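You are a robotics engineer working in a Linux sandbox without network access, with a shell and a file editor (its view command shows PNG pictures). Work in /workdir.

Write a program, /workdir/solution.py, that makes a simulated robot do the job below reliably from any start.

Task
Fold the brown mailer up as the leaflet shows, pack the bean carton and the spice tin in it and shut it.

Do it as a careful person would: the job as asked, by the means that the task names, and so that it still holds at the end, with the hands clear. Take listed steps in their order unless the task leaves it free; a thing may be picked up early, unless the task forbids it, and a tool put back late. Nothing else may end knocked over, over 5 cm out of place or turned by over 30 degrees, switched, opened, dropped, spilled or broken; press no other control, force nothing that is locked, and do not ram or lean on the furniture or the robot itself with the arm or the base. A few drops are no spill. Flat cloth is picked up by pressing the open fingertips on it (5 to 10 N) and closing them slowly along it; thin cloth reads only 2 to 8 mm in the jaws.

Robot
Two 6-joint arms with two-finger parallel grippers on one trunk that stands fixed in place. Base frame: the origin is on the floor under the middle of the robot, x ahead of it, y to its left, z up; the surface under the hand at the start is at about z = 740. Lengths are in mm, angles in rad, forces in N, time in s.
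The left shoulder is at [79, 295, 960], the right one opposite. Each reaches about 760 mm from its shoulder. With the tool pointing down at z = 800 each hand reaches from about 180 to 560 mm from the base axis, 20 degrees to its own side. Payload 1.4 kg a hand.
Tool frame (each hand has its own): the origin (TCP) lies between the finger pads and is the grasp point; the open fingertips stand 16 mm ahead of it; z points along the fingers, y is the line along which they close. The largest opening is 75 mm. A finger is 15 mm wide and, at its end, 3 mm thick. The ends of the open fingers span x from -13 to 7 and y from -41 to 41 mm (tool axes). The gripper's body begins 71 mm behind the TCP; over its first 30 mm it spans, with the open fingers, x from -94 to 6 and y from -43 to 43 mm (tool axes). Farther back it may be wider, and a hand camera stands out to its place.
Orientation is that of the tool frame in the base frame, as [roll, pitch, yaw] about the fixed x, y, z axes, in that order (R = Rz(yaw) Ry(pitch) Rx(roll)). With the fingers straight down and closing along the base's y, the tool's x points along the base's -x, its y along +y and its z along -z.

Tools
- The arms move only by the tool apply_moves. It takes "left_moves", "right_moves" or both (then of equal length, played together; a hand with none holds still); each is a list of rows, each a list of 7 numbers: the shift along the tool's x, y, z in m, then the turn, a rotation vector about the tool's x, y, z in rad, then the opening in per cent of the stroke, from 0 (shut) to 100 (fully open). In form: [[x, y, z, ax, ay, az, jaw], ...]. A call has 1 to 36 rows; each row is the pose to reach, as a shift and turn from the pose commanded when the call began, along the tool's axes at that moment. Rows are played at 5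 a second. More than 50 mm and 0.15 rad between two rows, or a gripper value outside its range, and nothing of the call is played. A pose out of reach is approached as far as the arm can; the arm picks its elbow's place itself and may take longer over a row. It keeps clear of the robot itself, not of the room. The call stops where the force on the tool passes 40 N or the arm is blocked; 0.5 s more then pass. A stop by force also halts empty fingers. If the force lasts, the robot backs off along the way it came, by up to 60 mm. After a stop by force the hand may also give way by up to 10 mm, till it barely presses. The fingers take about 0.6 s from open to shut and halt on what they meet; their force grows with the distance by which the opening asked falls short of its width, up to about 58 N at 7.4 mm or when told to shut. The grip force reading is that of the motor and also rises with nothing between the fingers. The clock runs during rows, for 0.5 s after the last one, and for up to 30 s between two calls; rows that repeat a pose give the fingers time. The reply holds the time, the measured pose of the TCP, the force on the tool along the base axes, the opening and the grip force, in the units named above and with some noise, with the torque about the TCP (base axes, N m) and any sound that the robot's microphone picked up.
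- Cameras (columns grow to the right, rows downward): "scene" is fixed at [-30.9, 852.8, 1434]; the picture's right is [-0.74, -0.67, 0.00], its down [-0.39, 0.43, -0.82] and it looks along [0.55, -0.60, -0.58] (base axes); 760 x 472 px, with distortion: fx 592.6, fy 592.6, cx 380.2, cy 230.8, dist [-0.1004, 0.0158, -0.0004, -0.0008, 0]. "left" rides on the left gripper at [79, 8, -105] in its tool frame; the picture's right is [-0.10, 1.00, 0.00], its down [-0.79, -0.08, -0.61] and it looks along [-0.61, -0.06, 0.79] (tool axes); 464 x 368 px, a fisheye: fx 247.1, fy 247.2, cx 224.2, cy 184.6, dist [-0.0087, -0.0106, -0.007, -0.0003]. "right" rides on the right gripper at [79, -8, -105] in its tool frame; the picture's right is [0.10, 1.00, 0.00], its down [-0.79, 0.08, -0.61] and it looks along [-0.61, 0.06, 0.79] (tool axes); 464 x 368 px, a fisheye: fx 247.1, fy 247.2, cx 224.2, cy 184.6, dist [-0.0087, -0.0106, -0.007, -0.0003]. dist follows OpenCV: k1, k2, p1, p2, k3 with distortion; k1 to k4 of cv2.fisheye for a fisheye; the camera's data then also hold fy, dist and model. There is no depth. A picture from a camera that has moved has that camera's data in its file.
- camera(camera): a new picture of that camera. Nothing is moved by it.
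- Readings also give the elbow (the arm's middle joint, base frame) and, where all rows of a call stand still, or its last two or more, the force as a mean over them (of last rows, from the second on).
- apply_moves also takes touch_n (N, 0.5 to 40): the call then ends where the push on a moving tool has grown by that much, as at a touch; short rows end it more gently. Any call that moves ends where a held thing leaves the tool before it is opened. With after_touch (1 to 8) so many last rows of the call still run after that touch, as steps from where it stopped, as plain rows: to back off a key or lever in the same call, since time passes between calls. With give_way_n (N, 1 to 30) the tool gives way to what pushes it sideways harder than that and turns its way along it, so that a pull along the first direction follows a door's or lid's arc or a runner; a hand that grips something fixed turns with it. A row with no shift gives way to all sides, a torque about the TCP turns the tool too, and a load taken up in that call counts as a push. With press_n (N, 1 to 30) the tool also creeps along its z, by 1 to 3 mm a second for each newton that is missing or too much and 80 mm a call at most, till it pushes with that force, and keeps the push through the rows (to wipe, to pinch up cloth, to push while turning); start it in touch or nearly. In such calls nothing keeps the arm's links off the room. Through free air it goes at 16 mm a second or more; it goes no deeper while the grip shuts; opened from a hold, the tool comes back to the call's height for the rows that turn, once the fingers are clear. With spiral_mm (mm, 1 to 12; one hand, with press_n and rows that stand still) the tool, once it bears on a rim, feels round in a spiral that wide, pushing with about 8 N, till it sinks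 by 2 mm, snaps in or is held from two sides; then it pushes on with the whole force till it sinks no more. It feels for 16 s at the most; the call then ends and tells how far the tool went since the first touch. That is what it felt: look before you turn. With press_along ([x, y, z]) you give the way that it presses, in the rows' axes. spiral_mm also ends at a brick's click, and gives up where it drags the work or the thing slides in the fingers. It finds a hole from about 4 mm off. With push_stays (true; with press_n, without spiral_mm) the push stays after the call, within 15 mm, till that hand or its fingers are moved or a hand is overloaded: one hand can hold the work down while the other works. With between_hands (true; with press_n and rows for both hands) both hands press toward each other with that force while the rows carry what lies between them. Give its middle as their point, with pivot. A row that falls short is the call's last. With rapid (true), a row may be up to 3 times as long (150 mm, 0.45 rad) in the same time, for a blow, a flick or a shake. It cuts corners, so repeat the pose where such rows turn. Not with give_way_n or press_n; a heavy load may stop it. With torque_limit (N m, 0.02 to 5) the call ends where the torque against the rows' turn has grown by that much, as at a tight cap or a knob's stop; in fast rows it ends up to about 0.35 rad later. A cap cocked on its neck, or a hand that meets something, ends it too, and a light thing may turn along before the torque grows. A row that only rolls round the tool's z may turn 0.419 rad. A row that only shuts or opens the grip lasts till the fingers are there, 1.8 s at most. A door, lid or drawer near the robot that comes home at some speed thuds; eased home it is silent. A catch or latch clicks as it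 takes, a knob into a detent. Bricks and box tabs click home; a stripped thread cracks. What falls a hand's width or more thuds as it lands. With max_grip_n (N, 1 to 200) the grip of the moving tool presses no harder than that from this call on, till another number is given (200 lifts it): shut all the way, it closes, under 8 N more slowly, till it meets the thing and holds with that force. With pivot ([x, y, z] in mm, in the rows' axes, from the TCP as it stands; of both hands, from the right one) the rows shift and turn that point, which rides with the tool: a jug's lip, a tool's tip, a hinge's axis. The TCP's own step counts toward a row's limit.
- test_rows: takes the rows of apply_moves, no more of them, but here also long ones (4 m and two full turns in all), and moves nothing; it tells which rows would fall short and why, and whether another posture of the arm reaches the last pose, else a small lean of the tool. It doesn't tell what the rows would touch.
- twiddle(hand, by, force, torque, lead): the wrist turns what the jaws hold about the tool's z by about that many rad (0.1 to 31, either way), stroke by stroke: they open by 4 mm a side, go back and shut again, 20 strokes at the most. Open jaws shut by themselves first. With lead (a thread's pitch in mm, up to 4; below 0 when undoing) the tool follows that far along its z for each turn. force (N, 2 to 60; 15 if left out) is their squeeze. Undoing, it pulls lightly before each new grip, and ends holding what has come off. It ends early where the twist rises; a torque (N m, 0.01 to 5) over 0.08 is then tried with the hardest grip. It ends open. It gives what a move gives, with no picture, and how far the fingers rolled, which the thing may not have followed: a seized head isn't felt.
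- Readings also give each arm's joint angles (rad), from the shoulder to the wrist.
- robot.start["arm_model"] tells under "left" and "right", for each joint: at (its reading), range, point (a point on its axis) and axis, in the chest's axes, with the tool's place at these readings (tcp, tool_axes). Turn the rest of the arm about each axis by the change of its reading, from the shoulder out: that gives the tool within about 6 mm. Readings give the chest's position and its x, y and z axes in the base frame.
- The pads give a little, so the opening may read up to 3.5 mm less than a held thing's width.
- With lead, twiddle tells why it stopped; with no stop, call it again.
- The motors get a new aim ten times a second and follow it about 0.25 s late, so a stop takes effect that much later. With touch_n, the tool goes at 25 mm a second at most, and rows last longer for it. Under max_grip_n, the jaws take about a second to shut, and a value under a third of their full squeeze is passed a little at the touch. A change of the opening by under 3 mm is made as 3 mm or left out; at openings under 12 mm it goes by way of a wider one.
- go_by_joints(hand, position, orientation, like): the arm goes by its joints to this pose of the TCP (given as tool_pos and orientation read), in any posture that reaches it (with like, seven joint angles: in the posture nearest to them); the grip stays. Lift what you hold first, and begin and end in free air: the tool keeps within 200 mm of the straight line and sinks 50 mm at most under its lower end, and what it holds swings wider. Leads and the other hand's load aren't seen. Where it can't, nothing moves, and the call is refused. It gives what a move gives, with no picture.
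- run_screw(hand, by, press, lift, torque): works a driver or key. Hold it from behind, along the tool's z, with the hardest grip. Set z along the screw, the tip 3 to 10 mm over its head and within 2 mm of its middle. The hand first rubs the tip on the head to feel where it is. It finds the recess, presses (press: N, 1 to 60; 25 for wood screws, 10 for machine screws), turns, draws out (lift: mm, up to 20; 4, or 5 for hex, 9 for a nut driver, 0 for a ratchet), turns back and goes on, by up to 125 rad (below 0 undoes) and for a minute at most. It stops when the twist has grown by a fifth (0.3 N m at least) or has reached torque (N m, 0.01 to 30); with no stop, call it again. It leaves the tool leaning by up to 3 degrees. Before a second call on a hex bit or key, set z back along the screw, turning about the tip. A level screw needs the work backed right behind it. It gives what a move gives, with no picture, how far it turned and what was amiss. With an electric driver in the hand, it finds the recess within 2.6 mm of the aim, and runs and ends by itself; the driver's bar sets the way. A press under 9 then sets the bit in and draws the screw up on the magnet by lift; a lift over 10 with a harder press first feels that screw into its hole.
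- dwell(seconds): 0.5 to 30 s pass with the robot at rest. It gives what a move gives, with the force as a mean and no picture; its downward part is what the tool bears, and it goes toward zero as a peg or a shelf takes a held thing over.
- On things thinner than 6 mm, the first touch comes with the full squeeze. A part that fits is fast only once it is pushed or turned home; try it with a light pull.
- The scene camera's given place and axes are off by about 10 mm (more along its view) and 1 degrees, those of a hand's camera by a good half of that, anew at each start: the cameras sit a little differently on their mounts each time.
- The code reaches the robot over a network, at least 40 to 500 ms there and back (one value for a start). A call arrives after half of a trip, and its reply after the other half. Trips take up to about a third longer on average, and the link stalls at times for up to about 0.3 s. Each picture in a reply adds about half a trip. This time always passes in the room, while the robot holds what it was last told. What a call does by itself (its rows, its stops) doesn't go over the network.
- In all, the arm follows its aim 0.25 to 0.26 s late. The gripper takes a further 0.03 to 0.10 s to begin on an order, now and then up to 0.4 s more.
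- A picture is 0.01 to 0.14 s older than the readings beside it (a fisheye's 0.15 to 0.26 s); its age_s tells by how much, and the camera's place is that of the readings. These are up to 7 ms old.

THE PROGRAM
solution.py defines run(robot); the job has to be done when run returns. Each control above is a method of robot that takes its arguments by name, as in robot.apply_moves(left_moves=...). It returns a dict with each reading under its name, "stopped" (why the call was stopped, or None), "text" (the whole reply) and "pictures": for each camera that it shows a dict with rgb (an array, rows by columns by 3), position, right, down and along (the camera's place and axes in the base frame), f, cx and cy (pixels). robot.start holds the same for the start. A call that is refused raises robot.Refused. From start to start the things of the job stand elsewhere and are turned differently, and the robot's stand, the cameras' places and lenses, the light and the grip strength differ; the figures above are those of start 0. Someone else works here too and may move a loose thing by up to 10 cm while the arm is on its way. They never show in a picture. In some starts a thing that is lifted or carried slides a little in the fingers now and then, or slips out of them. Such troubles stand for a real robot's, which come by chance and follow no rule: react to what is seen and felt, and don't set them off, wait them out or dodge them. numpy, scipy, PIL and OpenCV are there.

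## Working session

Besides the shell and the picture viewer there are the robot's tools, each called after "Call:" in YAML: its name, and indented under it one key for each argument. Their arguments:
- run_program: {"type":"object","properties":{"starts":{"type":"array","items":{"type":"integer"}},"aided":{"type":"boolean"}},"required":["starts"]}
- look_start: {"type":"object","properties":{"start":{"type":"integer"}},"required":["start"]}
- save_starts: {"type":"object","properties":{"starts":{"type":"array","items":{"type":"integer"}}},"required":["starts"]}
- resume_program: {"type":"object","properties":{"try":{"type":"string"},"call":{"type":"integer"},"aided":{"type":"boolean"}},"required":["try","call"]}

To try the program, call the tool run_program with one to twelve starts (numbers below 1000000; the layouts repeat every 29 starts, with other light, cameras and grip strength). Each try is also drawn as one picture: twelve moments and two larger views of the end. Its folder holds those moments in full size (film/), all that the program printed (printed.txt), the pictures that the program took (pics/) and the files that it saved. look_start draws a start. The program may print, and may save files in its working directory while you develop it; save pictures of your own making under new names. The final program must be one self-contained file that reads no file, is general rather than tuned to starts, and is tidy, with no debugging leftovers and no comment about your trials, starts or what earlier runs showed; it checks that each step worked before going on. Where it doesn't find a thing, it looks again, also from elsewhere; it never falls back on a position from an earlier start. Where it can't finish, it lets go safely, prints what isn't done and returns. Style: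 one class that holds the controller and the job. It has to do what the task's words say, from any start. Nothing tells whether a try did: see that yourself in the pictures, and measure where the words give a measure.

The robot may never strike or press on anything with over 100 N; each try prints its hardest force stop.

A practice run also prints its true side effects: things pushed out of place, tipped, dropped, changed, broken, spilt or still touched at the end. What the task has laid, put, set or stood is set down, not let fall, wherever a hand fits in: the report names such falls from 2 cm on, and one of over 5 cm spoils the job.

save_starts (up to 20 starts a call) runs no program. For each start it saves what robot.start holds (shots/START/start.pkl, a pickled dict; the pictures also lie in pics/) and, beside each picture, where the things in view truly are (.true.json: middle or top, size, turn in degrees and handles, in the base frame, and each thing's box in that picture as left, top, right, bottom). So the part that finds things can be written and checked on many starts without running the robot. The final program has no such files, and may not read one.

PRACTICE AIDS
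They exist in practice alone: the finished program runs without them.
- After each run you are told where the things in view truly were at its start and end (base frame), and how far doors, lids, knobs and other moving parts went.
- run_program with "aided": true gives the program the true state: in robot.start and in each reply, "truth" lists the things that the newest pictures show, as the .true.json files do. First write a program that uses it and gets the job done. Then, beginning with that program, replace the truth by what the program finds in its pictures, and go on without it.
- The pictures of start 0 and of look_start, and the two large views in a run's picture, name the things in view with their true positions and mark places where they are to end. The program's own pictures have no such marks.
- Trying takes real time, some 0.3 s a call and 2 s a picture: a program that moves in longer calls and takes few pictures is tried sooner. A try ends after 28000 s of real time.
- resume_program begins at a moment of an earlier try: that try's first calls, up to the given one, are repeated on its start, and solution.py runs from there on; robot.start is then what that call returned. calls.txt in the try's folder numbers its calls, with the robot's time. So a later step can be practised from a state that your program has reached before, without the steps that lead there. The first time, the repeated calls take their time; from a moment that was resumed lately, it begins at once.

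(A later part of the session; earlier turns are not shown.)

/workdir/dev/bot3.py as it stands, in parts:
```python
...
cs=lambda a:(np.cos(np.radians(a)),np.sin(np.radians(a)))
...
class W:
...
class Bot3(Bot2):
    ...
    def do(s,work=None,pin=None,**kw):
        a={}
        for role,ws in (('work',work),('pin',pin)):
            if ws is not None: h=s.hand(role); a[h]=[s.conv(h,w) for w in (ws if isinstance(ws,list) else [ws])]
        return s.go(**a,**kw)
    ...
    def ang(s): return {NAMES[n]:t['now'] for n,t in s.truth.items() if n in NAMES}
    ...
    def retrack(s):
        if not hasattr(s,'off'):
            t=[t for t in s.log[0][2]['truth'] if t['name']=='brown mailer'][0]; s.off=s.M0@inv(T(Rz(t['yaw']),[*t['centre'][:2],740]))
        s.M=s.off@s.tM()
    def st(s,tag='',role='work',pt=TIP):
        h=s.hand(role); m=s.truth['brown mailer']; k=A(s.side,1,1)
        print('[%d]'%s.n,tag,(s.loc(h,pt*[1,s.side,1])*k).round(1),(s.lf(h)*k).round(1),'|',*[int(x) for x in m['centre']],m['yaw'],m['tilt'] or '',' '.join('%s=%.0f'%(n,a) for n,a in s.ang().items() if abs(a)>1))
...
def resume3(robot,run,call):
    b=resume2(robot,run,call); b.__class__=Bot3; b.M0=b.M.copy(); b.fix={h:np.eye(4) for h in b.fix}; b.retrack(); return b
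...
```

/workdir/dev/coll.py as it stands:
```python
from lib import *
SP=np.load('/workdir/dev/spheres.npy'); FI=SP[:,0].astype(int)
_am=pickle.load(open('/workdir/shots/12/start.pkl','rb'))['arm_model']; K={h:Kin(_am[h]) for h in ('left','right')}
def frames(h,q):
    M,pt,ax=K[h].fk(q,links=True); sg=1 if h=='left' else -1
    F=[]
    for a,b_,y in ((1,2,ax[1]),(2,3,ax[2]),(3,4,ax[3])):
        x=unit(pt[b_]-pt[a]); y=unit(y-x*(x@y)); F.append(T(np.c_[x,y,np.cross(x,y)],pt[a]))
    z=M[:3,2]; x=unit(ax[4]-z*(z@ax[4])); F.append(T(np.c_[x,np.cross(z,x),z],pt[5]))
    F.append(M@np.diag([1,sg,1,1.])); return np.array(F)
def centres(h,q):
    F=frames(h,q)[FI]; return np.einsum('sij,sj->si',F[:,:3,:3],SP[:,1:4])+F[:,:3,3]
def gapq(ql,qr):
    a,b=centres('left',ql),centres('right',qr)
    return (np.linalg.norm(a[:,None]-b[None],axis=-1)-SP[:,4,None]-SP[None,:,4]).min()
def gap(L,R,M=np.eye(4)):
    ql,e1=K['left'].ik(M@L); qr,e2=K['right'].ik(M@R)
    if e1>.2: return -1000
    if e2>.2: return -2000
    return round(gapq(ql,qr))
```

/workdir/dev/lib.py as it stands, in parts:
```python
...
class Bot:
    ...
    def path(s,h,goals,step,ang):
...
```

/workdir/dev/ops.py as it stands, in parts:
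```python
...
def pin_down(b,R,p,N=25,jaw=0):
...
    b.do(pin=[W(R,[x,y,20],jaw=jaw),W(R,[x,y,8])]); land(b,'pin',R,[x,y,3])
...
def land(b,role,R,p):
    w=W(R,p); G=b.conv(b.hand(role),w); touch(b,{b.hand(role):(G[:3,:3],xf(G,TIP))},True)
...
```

```bash
cd /workdir; cat > solution.py <<'E'
import sys; sys.path.insert(0,'/workdir/dev')
from ops import *
def run(robot):
    b=resume3(robot,'039',68); b.side=-1; b.fix['right'][2,3]=3.8; b.fix['left'][2,3]=3.2
    X=22; out=A(0,-1,0); r=67.4
    b.do(work=W(aim(90,20,90),[X,-138,25]),pin=W(aim(-90,30),[X,30,25]))
    pin_down(b,aim(-90,30),(X,30),N=25)
    P=lambda d,z: A(X,-61.6-d,z)
    for N,lean in ((12,10),(12,20),(12,0),(8,12),(18,12)):
        R=aim(90,lean,90); o=''; b.retrack()
        b.do(work=W(R,P(r+10,10))); land(b,'work',R,P(r+10,0))
        b.do(work=[W(R,P(r+10,.5)),W(R,P(r-7,0))],step=5,hold=1); print(N,lean,b.loc('left'),b.lf('left'))
        b.do(work=[W(R,P(r-7,0),-out*N*k-Z*2*k) for k in (.25,.5,.75,1)],pin=[b.pinw(out*N*k*.7-Z*25) for k in (.25,.5,.75,1)],hold=2); print(N,lean,b.loc('left'),b.lf('left'))
        for a in np.arange(4,21,2):
            c,s=cs(a); t=5.7*min(1,a/18)
            b.do(work=W(R,P(r*c-7,r*s+.5),-N*(out*c+Z*s)+t*(Z*c-out*s))); an=b.ang(); p=b.loc('left')
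            o+=' %.1f/%.1f/%.0f'%(an['front'],p[2]-r*cs(an['front'])[1],b.lf('left')[1])
            if p[1]>-110 or an['front']>12: break
        print(o)
        b.do(work=W(R,[X,-138,25]),pin=b.pinw(),hold=1)
    b.st()
E
```

```text
(no output)
```

Call:
resume_program:
  try: "039_start12"
  call: 68
  aided: true

```text
start 12: the program ran to its end; ended at 202 s after 61 calls; force stops 0; side effects: sampler is still touched; picture: runs/046_start12/film.png
truly, at the start (base frame, mm): brown mailer middle [376.0, -12.0, 741.0], turned -94.0 degrees; bean carton middle [499.0, 350.0, 751.0], turned -21.0 degrees; brown mailer inside top [380.0, -13.0, 743.0], turned -94.0 degrees; spice tin middle [559.0, -252.0, 749.0], turned -167.0 degrees; brown mailer right inner wall middle [361.0, -223.0, 741.0], turned to 0.0 degrees (shut 90.0, open 0.0); brown mailer right wall top middle [364.0, -187.0, 741.0], turned to 0.0 degrees (shut 90.0, open 0.0); brown mailer right outer wall middle [367.0, -149.0, 741.0], turned to 0.0 degrees (shut 90.0, open 0.0); brown mailer right front ear middle [273.0, -133.0, 741.0], turned to -0.0 degrees (shut 90.0, open 0.0); brown mailer left inner wall middle [391.0, 199.0, 741.0], turned to 0.0 degrees (shut 90.0, open 0.0); brown mailer right back ear middle [461.0, -146.0, 741.0], turned to 0.0 degrees (shut 90.0, open 0.0); brown mailer left wall top middle [388.0, 162.0, 741.0], turned to 0.0 degrees (shut 90.0, open 0.0); brown mailer left front ear middle [291.0, 122.0, 741.0], turned to -0.0 degrees (shut 90.0, open 0.0)
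truly, at the end (base frame, mm): brown mailer middle [377.0, -43.0, 741.0], turned -170.0 degrees; bean carton middle [499.0, 350.0, 751.0], turned -21.0 degrees; brown mailer inside top [378.0, -47.0, 743.0], turned -170.0 degrees; spice tin middle [397.0, -539.0, 749.0], turned 160.0 degrees; brown mailer back wall middle [394.0, -138.0, 741.0], turned to 0.0 degrees (shut 90.0, open 0.0); brown mailer front wall middle [360.0, 50.0, 742.0], turned to 0.1 degrees (shut 90.0, open 0.0); brown mailer left front ear middle [486.0, 72.0, 742.0], turned to 0.0 degrees (shut 90.0, open 0.0); brown mailer left back ear middle [519.0, -113.0, 742.0], turned to 0.1 degrees (shut 90.0, open 0.0); brown mailer left outer wall middle [512.0, -19.0, 742.0], turned to 0.0 degrees (shut 90.0, open 0.0); brown mailer lid middle [411.0, -230.0, 741.0], turned to -0.0 degrees (shut 90.0, open 0.0); brown mailer left wall top middle [549.0, -12.0, 742.0], turned to 0.0 degrees (shut 90.0, open 0.0); brown mailer right back ear middle [268.0, -159.0, 742.0], turned to 0.1 degrees (shut 90.0, open 0.0); brown mailer right outer wall middle [242.0, -68.0, 742.0], turned to 0.0 degrees (shut 90.0, open 0.0); brown mailer right front ear middle [235.0, 27.0, 742.0], turned to 0.1 degrees (shut 90.0, open 0.0); brown mailer left lid wing middle [526.0, -209.0, 742.0], turned to 0.1 degrees (shut 90.0, open 0.0); brown mailer left inner wall middle [585.0, -6.0, 742.0], turned to 0.0 degrees (shut 90.0, open 0.0)
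truly, parts that move: brown mailer right inner wall turns from 90 (shut) to 0 (open) degrees: 0 at the start, 0 to 0 on the way, 0 at the end; brown mailer right wall top turns from 90 (shut) to 0 (open) degrees: 0 at the start, 0 to 0 on the way, 0 at the end; brown mailer right outer wall turns from 90 (shut) to 0 (open) degrees: 0 at the start, 0 to 0 on the way, 0 at the end; brown mailer right front ear turns from 90 (shut) to 0 (open) degrees: -0 at the start, -0 to 0.1 on the way, 0.1 at the end; brown mailer left inner wall turns from 90 (shut) to 0 (open) degrees: 0 at the start, 0 to 0 on the way, 0 at the end; brown mailer right back ear turns from 90 (shut) to 0 (open) degrees: 0 at the start, 0 to 0.1 on the way, 0.1 at the end; brown mailer left wall top turns from 90 (shut) to 0 (open) degrees: 0 at the start, 0 to 0 on the way, 0 at the end; brown mailer left front ear turns from 90 (shut) to 0 (open) degrees: -0 at the start, -0 to -0 on the way, 0 at the end
   touch right 4.0 3.8 -0.2 3.6 [-2.9 -3.1 12. ]
   touch left 4.0 2.9 0.8 4.0 [-0.5  0.9  4.8]
12 10 [ -21.4  -126.21    0.43] [ 1.79 -3.15  1.8 ]
12 10 [ -21.46 -122.97    1.08] [  1.68 -12.11   2.84]
 0.8/2.1/-12 3.2/2.1/-9 4.7/2.4/-13 6.3/2.4/-10 8.5/2.2/-10 10.6/2.5/-13 12.5/2.6/-12
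   touch left 4.0 3.5 0.1 4.1 [-0.8  0.7  4.8]
12 20 [ -20.87 -125.57    1.23] [ 3.06 -4.07  6.  ]
12 20 [ -20.68 -123.01    2.2 ] [ -0.41 -13.2    6.79]
 -0.0/4.8/-4 -0.0/20.1/0
   touch left 4.0 3.6 0.1 4.2 [-1.1  1.4  6.3]
12 0 [ -23.54 -126.33    1.15] [ 1.18 -4.36  2.5 ]
12 0 [ -23.6  -123.33    1.31] [ -0.71 -12.28   4.6 ]
 0.4/2.6/-12 1.4/2.9/-12 4.9/2.8/-8 5.7/3.1/-12 7.7/3.0/-11 9.9/3.1/-12 11.5/2.9/-10 13.3/3.1/-13
   touch left 4.0 3.3 0.4 4.5 [-2.4  2.2  9.2]
8 12 [ -22.39 -126.06    0.56] [ 0.87 -3.19  3.7 ]
8 12 [ -22.42 -123.98    1.25] [ 1.46 -8.93  2.67]
 0.9/2.1/-6 2.7/2.4/-7 4.5/2.4/-6 6.2/2.6/-8 8.1/2.5/-8 10.3/2.9/-8 0.0/25.5/1
   touch left 4.0 3.9 -0.3 4.3 [-1.4  1.3  6.9]
18 12 [ -21.95 -126.43    1.22] [ 2.22 -3.02  1.1 ]
18 12 [ -21.97 -121.32    2.17] [  0.89 -17.27   3.06]
 0.4/3.0/-17 1.9/3.2/-16 4.1/3.1/-17 5.9/3.0/-16 8.2/3.0/-17 9.3/3.2/-19 11.6/3.3/-16 12.8/3.6/-17
[129]  [  20.9 -136.6   25. ] [-1.   0.4 -1.2] | 377 -43 741 -170.0
```

```bash
cd /workdir; ls; ls dev; wc -l dev/*.py; ls runs | tail -20
```

```text
dev
pics
runs
shots
solution.py
start0
tmp
__pycache__
bot2.py
bot3.py
box.py
cal.py
coll.py
lib.py
mont.py
ops.py
spheres.npy
vis.py
   63 dev/bot2.py
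   49 dev/bot3.py
   63 dev/box.py
   56 dev/cal.py
   20 dev/coll.py
  158 dev/lib.py
   15 dev/mont.py
   85 dev/ops.py
   38 dev/vis.py
  547 total
027_start12
028_start12
029_start12
030_start12
031_start12
032_start12
033_start12
034_start12
035_start12
036_start12
037_start12
038_start12
039_start12
040_start12
041_start12
042_start12
043_start12
044_start12
045_start12
046_start12
```

```bash
cd /workdir/dev; cat lib.py; cat bot2.py
```

```text
import numpy as np, pickle, time, cv2
from scipy.spatial.transform import Rotation as Rot
np.set_printoptions(precision=2,suppress=True,linewidth=160)
A=lambda *a: np.array(a,float)
def unit(v): v=np.asarray(v,float); return v/np.linalg.norm(v)
def rv(v): return cv2.Rodrigues(np.asarray(v,float))[0]
def logr(R): return Rot.from_matrix(R).as_rotvec()
def rpy2R(o): return Rot.from_euler('xyz',o).as_matrix()
def R2rpy(R): return Rot.from_matrix(R).as_euler('xyz')
def Rz(d): return rv([0,0,np.radians(d)])
def Rx(d): return rv([np.radians(d),0,0])
def Ry(d): return rv([0,np.radians(d),0])
DOWN=np.diag([-1.,1,-1])
def T(R=None,p=None):
    M=np.eye(4)
    if R is not None: M[:3,:3]=R
    if p is not None: M[:3,3]=p
    return M
inv=np.linalg.inv
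def tool(z,x):
    z=unit(z); x=np.asarray(x,float); x=unit(x-z*(x@z)); return np.c_[x,np.cross(z,x),z]
J=[0,1,3,4,5,6]
class Kin:
    def __init__(s,m,chest=(0,0,960)):
        s.at=np.array(m['at'])[J]; s.rng=np.array(m['range'])[J]
        s.pt=np.array(m['point'])[J]+chest; s.ax=np.array([unit(m['axis'][j]) for j in J])
        U,_,V=np.linalg.svd(np.array(m['tool_axes']).T)
        s.T0=T(U@V,np.array(m['tcp'])+chest)
    def fk(s,q,jac=False,links=False):
        M=np.eye(4); ax=[];pt=[];L=[]
        for i in range(6):
            ax.append(M[:3,:3]@s.ax[i]); pt.append(M[:3,:3]@s.pt[i]+M[:3,3])
            R=rv(s.ax[i]*(q[i]-s.at[i])); M=M@T(R,s.pt[i]-R@s.pt[i])
        M=M@s.T0
        if links: return M,np.array(pt),np.array(ax)
        if not jac: return M
        ax=np.array(ax);pt=np.array(pt)
        return M,np.r_[np.cross(ax,M[:3,3]-pt).T,ax.T]
    def ik(s,G,q=None,n=60):
        if q is None:
            q=A(0,.7,1.4,1.,1.57,0)
            d=G[:2,3]-s.pt[0,:2]; q[0]=np.arctan2(d[1],d[0])*s.ax[0,2]
        q=q.copy(); W=A(1,1,1,200,200,200)
        for i in range(n):
            M,Jm=s.fk(q,True); e=np.r_[G[:3,3]-M[:3,3],logr(G[:3,:3]@M[:3,:3].T)]*W
            if np.linalg.norm(e)<.05: break
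            Jm=Jm*W[:,None]
            dq=np.linalg.solve(Jm.T@Jm+25*np.eye(6),Jm.T@e); dq*=min(1,.4/np.abs(dq).max())
            q=np.clip(q+dq,s.rng[:,0],s.rng[:,1])
        return q,np.linalg.norm(e)
def project(pic,Pc):
    Pc=np.asarray(Pc,float); d=pic['dist']
    if pic['model']=='fisheye':
        r=np.hypot(Pc[...,0],Pc[...,1])+1e-9; th=np.arctan2(r,Pc[...,2]); t2=th*th
        k=th*(1+t2*(d[0]+t2*(d[1]+t2*(d[2]+t2*d[3]))))/r
        return np.stack([pic['f']*k*Pc[...,0]+pic['cx'],pic['fy']*k*Pc[...,1]+pic['cy']],-1)
    x=Pc[...,0]/Pc[...,2];y=Pc[...,1]/Pc[...,2];r2=x*x+y*y;k=1+r2*(d[0]+r2*(d[1]+r2*d[4]))
    return np.stack([pic['f']*(x*k+2*d[2]*x*y+d[3]*(r2+2*x*x))+pic['cx'],pic['fy']*(y*k+d[2]*(r2+2*y*y)+2*d[3]*x*y)+pic['cy']],-1)
def rays(pic,uv):
    uv=np.asarray(uv,float); x=(uv[...,0]-pic['cx'])/pic['f'];y=(uv[...,1]-pic['cy'])/pic['fy'];d=pic['dist']
    if pic['model']=='fisheye':
        td=np.hypot(x,y)+1e-9; th=td.copy()
        for _ in range(8): t2=th*th; th=td/(1+t2*(d[0]+t2*(d[1]+t2*(d[2]+t2*d[3]))))
        return np.stack([np.sin(th)*x/td,np.sin(th)*y/td,np.cos(th)],-1)
    a,b=x.copy(),y.copy()
    for _ in range(8):
        r2=a*a+b*b;k=1+r2*(d[0]+r2*(d[1]+r2*d[4]))
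        a,b=(x-2*d[2]*a*b-d[3]*(r2+2*a*a))/k,(y-d[2]*(r2+2*b*b)-2*d[3]*a*b)/k
    v=np.stack([a,b,np.ones_like(a)],-1); return v/np.linalg.norm(v,axis=-1,keepdims=True)
def camT(pic):
    U,_,V=np.linalg.svd(np.c_[pic['right'],pic['down'],pic['along']]); return T(U@V,pic['position'])
def xf(M,P): return np.asarray(P,float)@M[:3,:3].T+M[:3,3]
class Bot:
    def __init__(s,robot):
        s.r=robot; s.last=robot.start; s.log=[]; s.truth={}; s.n=0
        if 'arm_model' in robot.start: am=robot.start['arm_model']
        else: am=pickle.load(open('/workdir/shots/0/start.pkl','rb'))['arm_model']
        s.kin={h:Kin(am[h]) for h in ('left','right')}
        s.cmd={h:s.pose(h) for h in s.kin}; s.jaw={h:min(100,s.last[h+'_finger_gap']/.75) for h in s.kin}
        s.note(robot.start,'start',{})
    def note(s,r,name,kw):
        for t in r.get('truth',[]) or []: s.truth[t['name'].replace('brown mailer ','')]=t
        if 't' in r: s.last=r
        s.log.append((name,kw,r,{h:s.cmd[h].copy() for h in s.cmd}))
    def call(s,name,**kw):
        r=getattr(s.r,name)(**kw); s.n+=1; s.note(r,name,kw); return r
    def save(s,n='log.pkl'): pickle.dump(s.log,open(n,'wb'))
    def pose(s,h): return T(rpy2R(s.last[h+'_orientation']),s.last[h+'_tool_pos'])
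    def q(s,h): return np.array(s.last[h+'_joint angles'])[J]
    def force(s,h): return np.array(s.last.get(h+'_mean force',s.last[h+'_wrist_force']))
    def pic(s,c): return s.call('camera',camera=c)['pictures'][c]
    def dwell(s,t=.5): return s.call('dwell',seconds=t)
    def joint(s,h,G):
        r=s.call('go_by_joints',hand=h,position=list(G[:3,3]),orientation=list(R2rpy(G[:3,:3]))); s.cmd[h]=G.copy(); s.log[-1][3][h]=G.copy(); return r
    def path(s,h,goals,step,ang):
        out=[];cur=s.cmd[h];j=s.jaw[h]
        for g in goals:
            if isinstance(g,tuple): G,j2=g
            else: G,j2=g,j
            if G is None: G=cur
            w=logr(cur[:3,:3].T@G[:3,:3]); d=G[:3,3]-cur[:3,3]
            n=max(1,int(np.ceil(max(np.linalg.norm(d)/step,np.linalg.norm(w)/ang)-1e-6)))
            for i in range(1,n+1): out.append((T(cur[:3,:3]@rv(w*i/n),cur[:3,3]+d*i/n),j+(j2-j)*i/n))
            cur=G;j=j2
        return out
    def move(s,left=None,right=None,step=30,ang=.14,hold=0,**kw):
        P={h:s.path(h,g if isinstance(g,list) else [g],step,ang) for h,g in (('left',left),('right',right)) if g is not None}
        n=max(len(p) for p in P.values())+hold
        for h in P: P[h]+=[P[h][-1]]*(n-len(P[h]))
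        for k in range(0,n,36):
            a={}
            for h in P:
                C=inv(s.cmd[h]); a[h+'_moves']=[[*((C@G)[:3,3]/1000),*logr((C@G)[:3,:3]),float(np.clip(j,0,100))] for G,j in P[h][k:k+36]]
                a[h+'_moves']=[[float(x) for x in r] for r in a[h+'_moves']]
            r=s.call('apply_moves',**a,**kw)
            for h in P:
                seg=P[h][k:k+36]
                if r['stopped']:
                    pts=[s.cmd[h]]+[G for G,_ in seg]; m=s.pose(h); best=None
                    for a0,b0 in zip(pts,pts[1:]):
                        d=b0[:3,3]-a0[:3,3]; t=np.clip((m[:3,3]-a0[:3,3])@d/max(d@d,1e-9),0,1); p=a0[:3,3]+t*d; e=np.linalg.norm(p-m[:3,3])
                        if best is None or e<best[0]: best=(e,T(a0[:3,:3]@rv(t*logr(a0[:3,:3].T@b0[:3,:3])),p))
                    s.cmd[h]=best[1]
                else: s.cmd[h]=seg[-1][0]
                s.jaw[h]=seg[-1][1]
            s.log[-1]=s.log[-1][:3]+({h:s.cmd[h].copy() for h in s.cmd},)
            extra=[l for l in r['text'].split('\n') if not l.startswith(('t:','left_','right_','chest','left joints','right joints'))]
            if extra: print('  [%d]'%s.n,[e[:110] for e in extra])
            if r['stopped']: break
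        return r
    def by(s,h,d): return T(s.cmd[h][:3,:3],s.cmd[h][:3,3]+d)
    def show(s,tag='',hands=('left','right')):
        o='[%d] %s'%(s.n,tag)
        for h in hands: o+=' %s p%s e%s F%s'%(h[0],np.round(s.pose(h)[:3,3],1),np.round(s.pose(h)[:3,3]-s.cmd[h][:3,3],1),np.round(s.force(h),1))
        print(o)
    def angles(s):
        m=s.truth.get('brown mailer',{})
        print('   ',m.get('centre'),m.get('yaw'),m.get('tilt'),{''.join(w[0] for w in n.split()):t['now'] for n,t in s.truth.items() if 'now' in t and abs(t['now'])>0.5})
def aim(az,tilt,roll=0):
    """fingers point to azimuth az, tilted from straight down; roll 0: camera side below/behind"""
    return Rz(az)@Ry(-tilt)@DOWN@Rz(roll)
TIP=A(5,0,16)
def at(R,p,pt=TIP): return T(R,np.asarray(p,float)-R@pt)
def boxT(b):
    m=b.truth['brown mailer']; return T(Rz(m['yaw']),[*m['centre'][:2],740])
def tip(b,h,pt=TIP): return xf(b.pose(h),pt)
import glob
def resume(robot,run,call):
    L=pickle.load(open(glob.glob('/workdir/runs/%s*/log.pkl'%run)[0],'rb'))[:call+1]
    assert len(L)==call+1
    b=Bot.__new__(Bot); b.r=robot; b.truth={}; b.n=call; b.log=[]
    b.kin={h:Kin(L[0][2]['arm_model'][h]) for h in ('left','right')}; b.jaw={'left':100,'right':100}
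    for n,kw,r,c in L:
        b.cmd=c; b.note(r,n,kw)
        for h in b.jaw:
            if h+'_moves' in kw: b.jaw[h]=kw[h+'_moves'][-1][6]
    b.cmd={h:c[h].copy() for h in c}
    return b
from cal import *
Z=A(0,0,1)
class Bot2(Bot):
    def setup(s):
        st=s.log[0][2]
        s.cal={h:Cal(s.kin[h],inv(T(rpy2R(st[h+'_orientation']),st[h+'_tool_pos']))@camT(st['pictures'][h])) for h in s.kin}
        s.fix={h:np.eye(4) for h in s.kin}
    def tocmd(s,h,G):
        G=inv(s.fix[h])@G; q,e=s.kin[h].ik(G,s.q(h))
        if e>1: q,e=s.kin[h].ik(G)
        if e>1: print('   unreachable',h,G[:3,3],round(e,1),q)
        return s.kin[h].fk(q-s.cal[h].dq)@inv(s.kin[h].fk(q))@G
    def true(s,h): return s.fix[h]@s.cal[h].true(s.pose(h),s.q(h))
    def goal(s,h):
        q,e=s.kin[h].ik(s.cmd[h],s.q(h)); return s.fix[h]@s.cal[h].true(s.cmd[h],q)
    def go(s,left=None,right=None,**kw):
        a={}
        for h,g in (('left',left),('right',right)):
            if g is None: continue
            cv=lambda G: None if G is None else s.tocmd(h,s.M@G)
            a[h]=[(cv(x[0]),x[1]) if isinstance(x,tuple) else cv(x) for x in (g if isinstance(g,list) else [g])]
        return s.move(**a,**kw)
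    def jump(s,h,G): return s.joint(h,s.tocmd(h,s.M@G))
    def loc(s,h,pt=TIP): return xf(inv(s.M)@s.true(h),pt)
    def lgoal(s,h): return inv(s.M)@s.goal(h)
    def lby(s,h,d): return T(None,d)@s.lgoal(h)
    def lf(s,h): return s.M[:3,:3].T@s.force(h)
    def cam(s,h,pic): return s.fix[h]@s.cal[h].cam(pic,s.q(h))
    def look(s,h,pt=TIP,fix=False):
        pic=s.pic(h); C,k,e=fit_flat(pic,inv(s.cam(h,pic))@s.M,wins=(12,6,3,3))
        tool=inv(C)@inv(twist(s.cal[h].mx)@s.cal[h].nominal)
        d=xf(tool,pt)-s.loc(h,pt)
        if fix: s.fix[h]=T(None,s.M[:3,:3]@d)@s.fix[h]
        return xf(tool,pt),d,k
    def calibrate(s):
        M=boxT(s); obs={h:[] for h in s.kin}; op={h:[] for h in s.kin}; s.M=np.eye(4)
        for h,sg in (('left',1),('right',-1)):
            home=s.cmd[h].copy()
            for p,az,tl in [((330,100,930),-20,-5),((400,60,860),-90,0),((300,20,850),0,10),((420,100,870),20,-15),((350,30,880),-70,-5)]:
                s.joint(h,T(aim(sg*az,tl),A(*p)*[1,sg,1])); s.move(**{h:(None,100)},hold=2); pic=s.pic(h)
                C,k,e=fit_flat(pic,inv(camT(pic))@M,wins=(36,24,12,6,3,3)); op[h].append(pic)
                if k>120: obs[h].append((pic,s.q(h),C,flat_info(pic,C)))
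            s.joint(h,T(aim(0,0),[300,sg*280,900]))
        s.M,r=bundle(s.cal,obs,{h:mount_obs(op[h],s.cal[h].nominal) for h in s.kin},M)
        for h in s.kin: print(h,len(obs[h]),np.degrees(s.cal[h].dq),s.cal[h].mx)
        print((inv(M)@s.M)[:3,3])
    def note(s,r,name,kw):
        Bot.note(s,r,name,kw)
    def save(s):
        Bot.save(s); pickle.dump((s.cal,s.M,s.fix),open('state.pkl','wb'))
def resume2(robot,run,call):
    b=resume(robot,run,call); b.__class__=Bot2
    b.cal,b.M,b.fix=pickle.load(open(glob.glob('/workdir/runs/%s*/state.pkl'%run)[0],'rb')); return b
def la(az,tilt=0,roll=0):
    """orientation in the box frame; az 90 = fingers lean to the back, camera on the front side"""
    return aim(az,tilt,roll)
KQ=A(300,330,330,16,16,9)
def _push(s,h,G,F,pt=TIP):
    """pose to command so that the point pt of the tool at G pushes with F (box frame)"""
    W=s.M@G; q,e=s.kin[h].ik(W,s.q(h)); M,Jm=s.kin[h].fk(q,True); F=s.M[:3,:3]@np.asarray(F,float)
    tau=Jm.T@np.r_[F,np.cross(W[:3,:3]@pt,F)]/1000
    return inv(s.M)@s.kin[h].fk(q+tau/KQ)@inv(M)@W
Bot2.push=_push
```

```bash
cd /workdir/dev; cat bot3.py ops.py box.py
```

```text
from bot2 import *
import box as BX
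SM=np.diag([-1.,1,1,1]); ST=np.diag([1.,-1,1,1])
cs=lambda a:(np.cos(np.radians(a)),np.sin(np.radians(a)))
NAMES={'front wall':'front','back wall':'back','lid':'lid','tuck flap':'tuck'}
for s,S in (('right','R'),('left','L')):
    for a,c in (('front ear','fear'),('back ear','bear'),('lid wing','wing'),('outer wall','outer'),('wall top','top'),('inner wall','inner')): NAMES[s+' '+a]=c+S
class W:
    def __init__(s,R,p,F=None,jaw=None,pt=TIP): s.R,s.p,s.F,s.jaw,s.pt=R,A(*p),F,jaw,A(*pt); s.G=at(R,p,s.pt)
class Bot3(Bot2):
    side=1
    def hand(s,role): return ('right','left')[(role=='pin')^(s.side<0)]
    def conv(s,h,w):
        G,F,pt=w.G,w.F,w.pt
        if s.side<0: G=SM@G@ST; pt=pt*[1,-1,1]; F=None if F is None else A(*F)*[-1,1,1]
        if F is not None: G=s.push(h,G,F,pt)
        return G if w.jaw is None else (G,w.jaw)
    def do(s,work=None,pin=None,**kw):
        a={}
        for role,ws in (('work',work),('pin',pin)):
            if ws is not None: h=s.hand(role); a[h]=[s.conv(h,w) for w in (ws if isinstance(ws,list) else [ws])]
        return s.go(**a,**kw)
    def hop(s,role,w): h=s.hand(role); G=s.conv(h,w); return s.jump(h,G[0] if isinstance(G,tuple) else G)
    def ang(s): return {NAMES[n]:t['now'] for n,t in s.truth.items() if n in NAMES}
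    def tM(s):
        t=s.truth['brown mailer']; return T(Rz(t['yaw']),[*t['centre'][:2],740])
    def retrack(s):
        if not hasattr(s,'off'):
            t=[t for t in s.log[0][2]['truth'] if t['name']=='brown mailer'][0]; s.off=s.M0@inv(T(Rz(t['yaw']),[*t['centre'][:2],740]))
        s.M=s.off@s.tM()
    def st(s,tag='',role='work',pt=TIP):
        h=s.hand(role); m=s.truth['brown mailer']; k=A(s.side,1,1)
        print('[%d]'%s.n,tag,(s.loc(h,pt*[1,s.side,1])*k).round(1),(s.lf(h)*k).round(1),'|',*[int(x) for x in m['centre']],m['yaw'],m['tilt'] or '',' '.join('%s=%.0f'%(n,a) for n,a in s.ang().items() if abs(a)>1))
    def save(s):
        Bot.save(s); pickle.dump((s.cal,s.M0,s.fix),open('state.pkl','wb'))
def resume3(robot,run,call):
    b=resume2(robot,run,call); b.__class__=Bot3; b.M0=b.M.copy(); b.fix={h:np.eye(4) for h in b.fix}; b.retrack(); return b
def chk(tag,M,ang,work=None,pin=None,side=1):
    o=''
    Gs={}
    for role,w in (('work',work),('pin',pin)):
        if w is None: continue
        h=('right','left')[(role=='pin')^(side<0)]; G=w.G if side>0 else SM@w.G@ST; Gs[h]=G
        a=ang if side>0 else {k[:-1]+{'R':'L','L':'R'}.get(k[-1],k[-1]):v for k,v in ang.items()}
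        r=BX.check(h,G,w.jaw or 0,a,M); o+='  %s: %s'%(role,r) if r else ''
    if len(Gs)==2:
        g=BX.gap(Gs['left'],Gs['right'],M,*([pin.jaw or 0,work.jaw or 0][::side]))
        if g<25: o+='  GAP %d'%g
    print(tag,o)
from bot3 import *
def pin_down(b,R,p,N=25,jaw=0):
    x,y=p; b.pinw=lambda F=(0,0,-N): W(R,[x,y,2],F)
    b.do(pin=[W(R,[x,y,20],jaw=jaw),W(R,[x,y,8])]); land(b,'pin',R,[x,y,3])
    b.do(pin=[b.pinw((0,0,-N*k)) for k in (.15,.4,.7,1)],hold=1)
def pin_up(b,z=25):
    w=b.pinw((0,0,0)); b.do(pin=[b.pinw((0,0,-12)),b.pinw((0,0,-4)),w,W(w.R,w.p+[0,0,z])])
def edge_lift(b,R,hinge,out,r,N,Tq,upto,cancel=.7,show=True,tries=2,ds=4,feel=True):
    """hinge: point on the hinge line, out: unit vector from the hinge to the edge"""
    hinge,out=A(*hinge,0),A(*out,0); h=b.hand('work'); k3=A(b.side,1,1)
    P=lambda d,z: hinge+out*d+Z*z
    for t_ in range(tries):
        b.do(work=[W(R,P(r+9,25),jaw=0),W(R,P(r+9,6))])
        if t_==0 and feel: land(b,'work',R,P(r+9,0))
        else: b.do(work=W(R,P(r+9,-1)),step=4,hold=1)
        ks=np.linspace(0,1,5)[1:]; pz=b.pinw().F[2]
        ws=[W(R,P(r+2,-1),-out*N*k-Z*3) for k in ks]; ps=[b.pinw(out*N*k*cancel+Z*pz) for k in ks]
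        b.do(work=ws,pin=ps,hold=2)
        if show: b.st('load')
        ws=[];ps=[];a=0
        while a<upto:
            a=min(upto,a+np.degrees(ds/r)); c,s=cs(a); t=Tq*min(1,a/18); n=N
            ws.append(W(R,P(r*c+2,r*s+.5),-n*(out*c+Z*s)+t*(Z*c-out*s))); ps.append(b.pinw(out*n*c*cancel+Z*pz))
        b.do(work=ws,pin=ps)
        if show: b.st('lift')
        c,s=cs(upto); ok=(b.loc(h)*k3-P(r*c,r*s))@out>-10
        b.do(work=[W(R,P(r*c+10,r*s+6)),W(R,P(r+20,r*s+6))],pin=[b.pinw()],step=15,hold=1)
        if show: b.st('free')
        if ok: return True
def fw(a,X=75,R=aim(180,30),Tq=0):
    c,s=cs(a)
    p=A(X,-61.6-67.4*c-1.5*s-6.5,1.5+67.4*s-1.5*c-13) if a<=80 else A(X,-61.6-55*c-4.5*s,1.5+55*s-1.5*c)
    return W(R,p,Tq*A(0,s,c))
def world(b): 
    b.M=np.eye(4)
def park(b,name,h,to,yaw=None):
    t=b.truth[name]; c=A(*t['centre']); world(b); y=t['yaw']
    az=(y-np.degrees(np.arctan2(c[1]-(300 if h=='left' else -300),c[0]-60))+90)%180-90+np.degrees(np.arctan2(c[1]-(300 if h=='left' else -300),c[0]-60))
    R=aim(az,15)
    b.jump(h,at(R,[c[0],c[1],800]))
    b.go(**{h:[(at(R,[c[0],c[1],790]),100),at(R,[c[0],c[1],743])]},hold=2)
    b.go(**{h:(None,0)},max_grip_n=12,hold=3); print(b.last[h+'_finger_gap'])
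    R2=aim(az if yaw is None else yaw,15)
    b.go(**{h:[at(R,[c[0],c[1],790]),at(R2,[*to,790]),at(R2,[*to,750])]},hold=1)
    b.go(**{h:at(R2,[*to,742])},step=4,hold=1)
    b.go(**{h:(None,100)},hold=2,max_grip_n=200); b.go(**{h:[at(R2,[*to,810]),(None,0)]})
def drag(b,goal,r=120,N=12,mu=.4,its=6):
    """goal: x,y,yaw of the blank"""
    Rs={'left':aim(-60,22),'right':aim(60,22)}; SG={'left':1,'right':-1}
    for it in range(its):
        b.retrack(); M=b.M.copy(); world(b); c=M[:2,3]; yaw=np.degrees(np.arctan2(M[1,0],M[0,0]))
        dy=(goal[2]-yaw+180)%360-180; d=A(*goal[:2])-c; print('drag',c,yaw)
        if abs(dy)<3 and np.linalg.norm(d)<8: break
        dy=np.clip(dy,-50,50)
        p=lambda h,k,z: A(*(c+d*k),z)+Rz(dy*(k-.5))@A(0,SG[h]*r,0)
        def P(h,k,z,n=0,t=0): return b.push(h,at(Rs[h],p(h,k,z)),N*(-Z*n+t*mu*unit(p(h,k+.01,z)-p(h,k,z))))
        both=lambda L,**kw: b.go(**{h:[P(h,*l) for l in L] for h in SG},**kw)
        for h in SG:
            if np.linalg.norm(b.loc(h)-p(h,0,790))>150: b.jump(h,P(h,0,790))
        both([(0,765),(0,749)]); touch(b,{h:(Rs[h],p(h,0,743)) for h in SG},True)
        n=int(max(np.linalg.norm(d),abs(dy)*r/57)/14)+1
        both([(0,743,k) for k in (0,.5,1,1)],hold=1)
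        both([(k,743,1,1) for k in np.linspace(0,1,n+1)],hold=1)
        for h in SG: print('  end',b.loc(h)-p(h,1,743),b.force(h))
        both([(1,743,k) for k in (1,.5,0)]+[(1,765)])
    b.retrack()

def touch(b,G,show=False):
    """G: hand -> (R, point on the surface); lands and corrects the hand's height"""
    d={h:4. for h in G}
    for it in range(5):
        b.go(**{h:at(G[h][0],G[h][1]-Z*d[h]) for h in G},step=3,hold=1)
        gap={h:b.loc(h)[2]-(G[h][1][2]-d[h]) for h in G}
        on={h:gap[h]>2.5 and b.force(h)[2]>4.5 for h in G}
        if all(on.values()): break
        for h in G: d[h]+=3*(not on[h])
    for h in G:
        e=G[h][1][2]-.1*gap[h]-b.loc(h)[2]; b.fix[h]=T(None,Z*e)@b.fix[h]
        if show: print('   touch',h,d[h],round(gap[h],1),round(e,1),round(b.fix[h][2,3],1),b.force(h))

def land(b,role,R,p):
    w=W(R,p); G=b.conv(b.hand(role),w); touch(b,{b.hand(role):(G[:3,:3],xf(G,TIP))},True)
def rod(a,r,x,e=30,tilt=60,az=168,lead=0,T=0):
    c,s=cs(a); R=aim(az,tilt,90)
    return W(R,[x,61.7+r*c+1.5*s-lead*s,1.5+r*s-1.5*c+lead*c],A(0,-s,c)*T,pt=(6.5,2.8+.2*e,16-e))
from coll import *
def mirror(P): return [(-x,y) for x,y in P[::-1]]
def both(P): return P+mirror(P)
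# name: parent, point on hinge, axis, outline
PAN={'base':(None,None,None,both([(103.3,-61.6),(103.3,61.6)])),
 'front':('base',(0,-61.6),(-1,0),both([(10,-129),(100,-129),(100,-61.6)])),
 'back':('base',(0,61.7),(1,0),both([(100,61.7),(100,129.6)])),
 'lid':('back',(0,129.6),(1,0),both([(92,129.6),(92,249.3)])),
 'tuck':('lid',(0,249.3),(1,0),both([(86,249.3),(86,292),(81,304),(69,310.5)]))}
SIDE={'fear':('front',100,[(100,-128),(131,-125),(155.5,-112),(155.5,-67),(100,-66)]),
 'bear':('back',100,[(100,66),(155.5,67),(155.5,112),(131,125),(100,128)]),
 'wing':('lid',92,[(92,133),(110,140.5),(122,150),(133,162),(143,175),(149,185),(149,222),(92,243)]),
 'outer':('base',103.3,[(103.3,-62),(171.3,-62),(171.3,62),(103.3,62)]),
 'top':('outer',171.3,[(171.3,-58.5),(178,-58.5),(178,58.5),(171.3,58.5)]),
 'inner':('top',178,[(178,-58.5),(242,-55.7),(242,-45),(245,-42),(245,-23),(242,-20),(242,20),(245,23),(245,42),(242,45),(242,55.7),(178,58.5)])}
for n,(p,x,P) in SIDE.items():
    for s,sg in (('R',1),('L',-1)): PAN[n+s]=(p+s if p in SIDE else p,(sg*x,0),(0,-sg),P if sg>0 else mirror(P))
def panels(ang):
    F={}
    for n,(p,h,a,P) in PAN.items():
        if p is None: F[n]=T(None,[0,0,1.5]); continue
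        R=rv(A(*a,0)*np.radians(ang.get(n,0))); h=A(*h,0); F[n]=F[p]@T(R,h-R@h)
    return F
def pdist(P,poly):
    poly=np.array(poly,float); a=poly; b=np.roll(poly,-1,0); d=b-a; v=P[:,None,:2]-a
    t=np.clip((v*d).sum(-1)/(d*d).sum(-1),0,1); e=np.linalg.norm(v-t[...,None]*d,axis=-1).min(1)
    cr=((a[:,1]>P[:,None,1])!=(b[:,1]>P[:,None,1]))&(P[:,None,0]<a[:,0]+d[:,0]*(P[:,None,1]-a[:,1])/np.where(d[:,1]==0,1e-9,d[:,1]))
    return np.hypot(np.where(cr.sum(1)%2==1,0,e),P[:,2])-1.5
def handpts(jaw):
    g=jaw*.375; out={}; zs=np.arange(16,-57,-3.)
    xi=np.interp(-zs,[-16,-12,0,20,40,55],[3,-3.5,-15,-29,-46,-94]); th=np.interp(-zs,[-16,-11,0,10,20,40,56],[2.8,3.8,5.8,7.3,11,19.3,25])
    P=[(x,s*(g+t),z) for z,x0,t0 in zip(zs,xi,th) for x in np.linspace(x0,6.5,int((6.5-x0)/4)+2) for s in (1,-1) for t in (0,t0)]
    P=np.array(P); out['tip']=(P[P[:,2]>4],0); out['fing']=(P[P[:,2]<=4],0)
    out['body']=(np.array([(x,y,z) for x in np.linspace(-94,6,15) for y in np.linspace(-43,43,13) for z in np.linspace(-71,-101,5) if x in(-94,6) or abs(y)==43 or z in(-71,-101)]),0)
    out['cam']=(np.array([(x,0,-120) for x in range(0,91,6)]),17); out['mot']=(np.array([(-44,0,z) for z in range(-110,-180,-10)]),30)
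    return out
def check(h,G,jaw,ang,M,lim=12,q0=None):
    q,e=K[h].ik(M@G,q0)
    if e>.2: return 'UNREACH %.0f q%s'%(e,np.degrees(q).round(0))
    parts={k:(xf(G,P),r) for k,(P,r) in handpts(jaw).items()}; C=centres(h,q)
    parts['wrist']=(xf(inv(M),C[6:13]),SP[6:13,4]-3); o=[]
    for n,F in panels(ang).items():
        for k,(P,r) in parts.items():
            d=(pdist(xf(inv(F),P),PAN[n][3])-r).min()
            if d<(lim if k not in('tip','fing') else 5) : o.append('%s-%s %.0f'%(k,n,d))
    for k in ('body','cam','wrist'):
        P,r=parts[k]
        if (P[:,2]-r).min()<lim: o.append('%s-table %.0f'%(k,(P[:,2]-r).min()))
        W=xf(M,P); d=(np.hypot(np.maximum(W[:,0]-135,0),np.maximum(np.maximum(885-W[:,2],W[:,2]-925),0))-r).min()
        if d<25: o.append('%s-shelf %.0f'%(k,d))
    m=np.degrees(np.minimum(q-K[h].rng[:,0],K[h].rng[:,1]-q))
    if m.min()<10: o.append('J%d lim %.0f'%(m.argmin()+1,m.min()))
    return ' | '.join(o)
from scipy.spatial import cKDTree
_gap=gap
def gap(L,R,M=np.eye(4),jl=0,jr=0):
    g=_gap(L,R,M)
    if g<-500: return g
    a,b=handpts(jl),handpts(jr)
    for P,r in a.values():
        t=cKDTree(xf(L,P))
        for Q,r2 in b.values(): g=min(g,t.query(xf(R,Q))[0].min()-r-r2-5)
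    return round(g)
```

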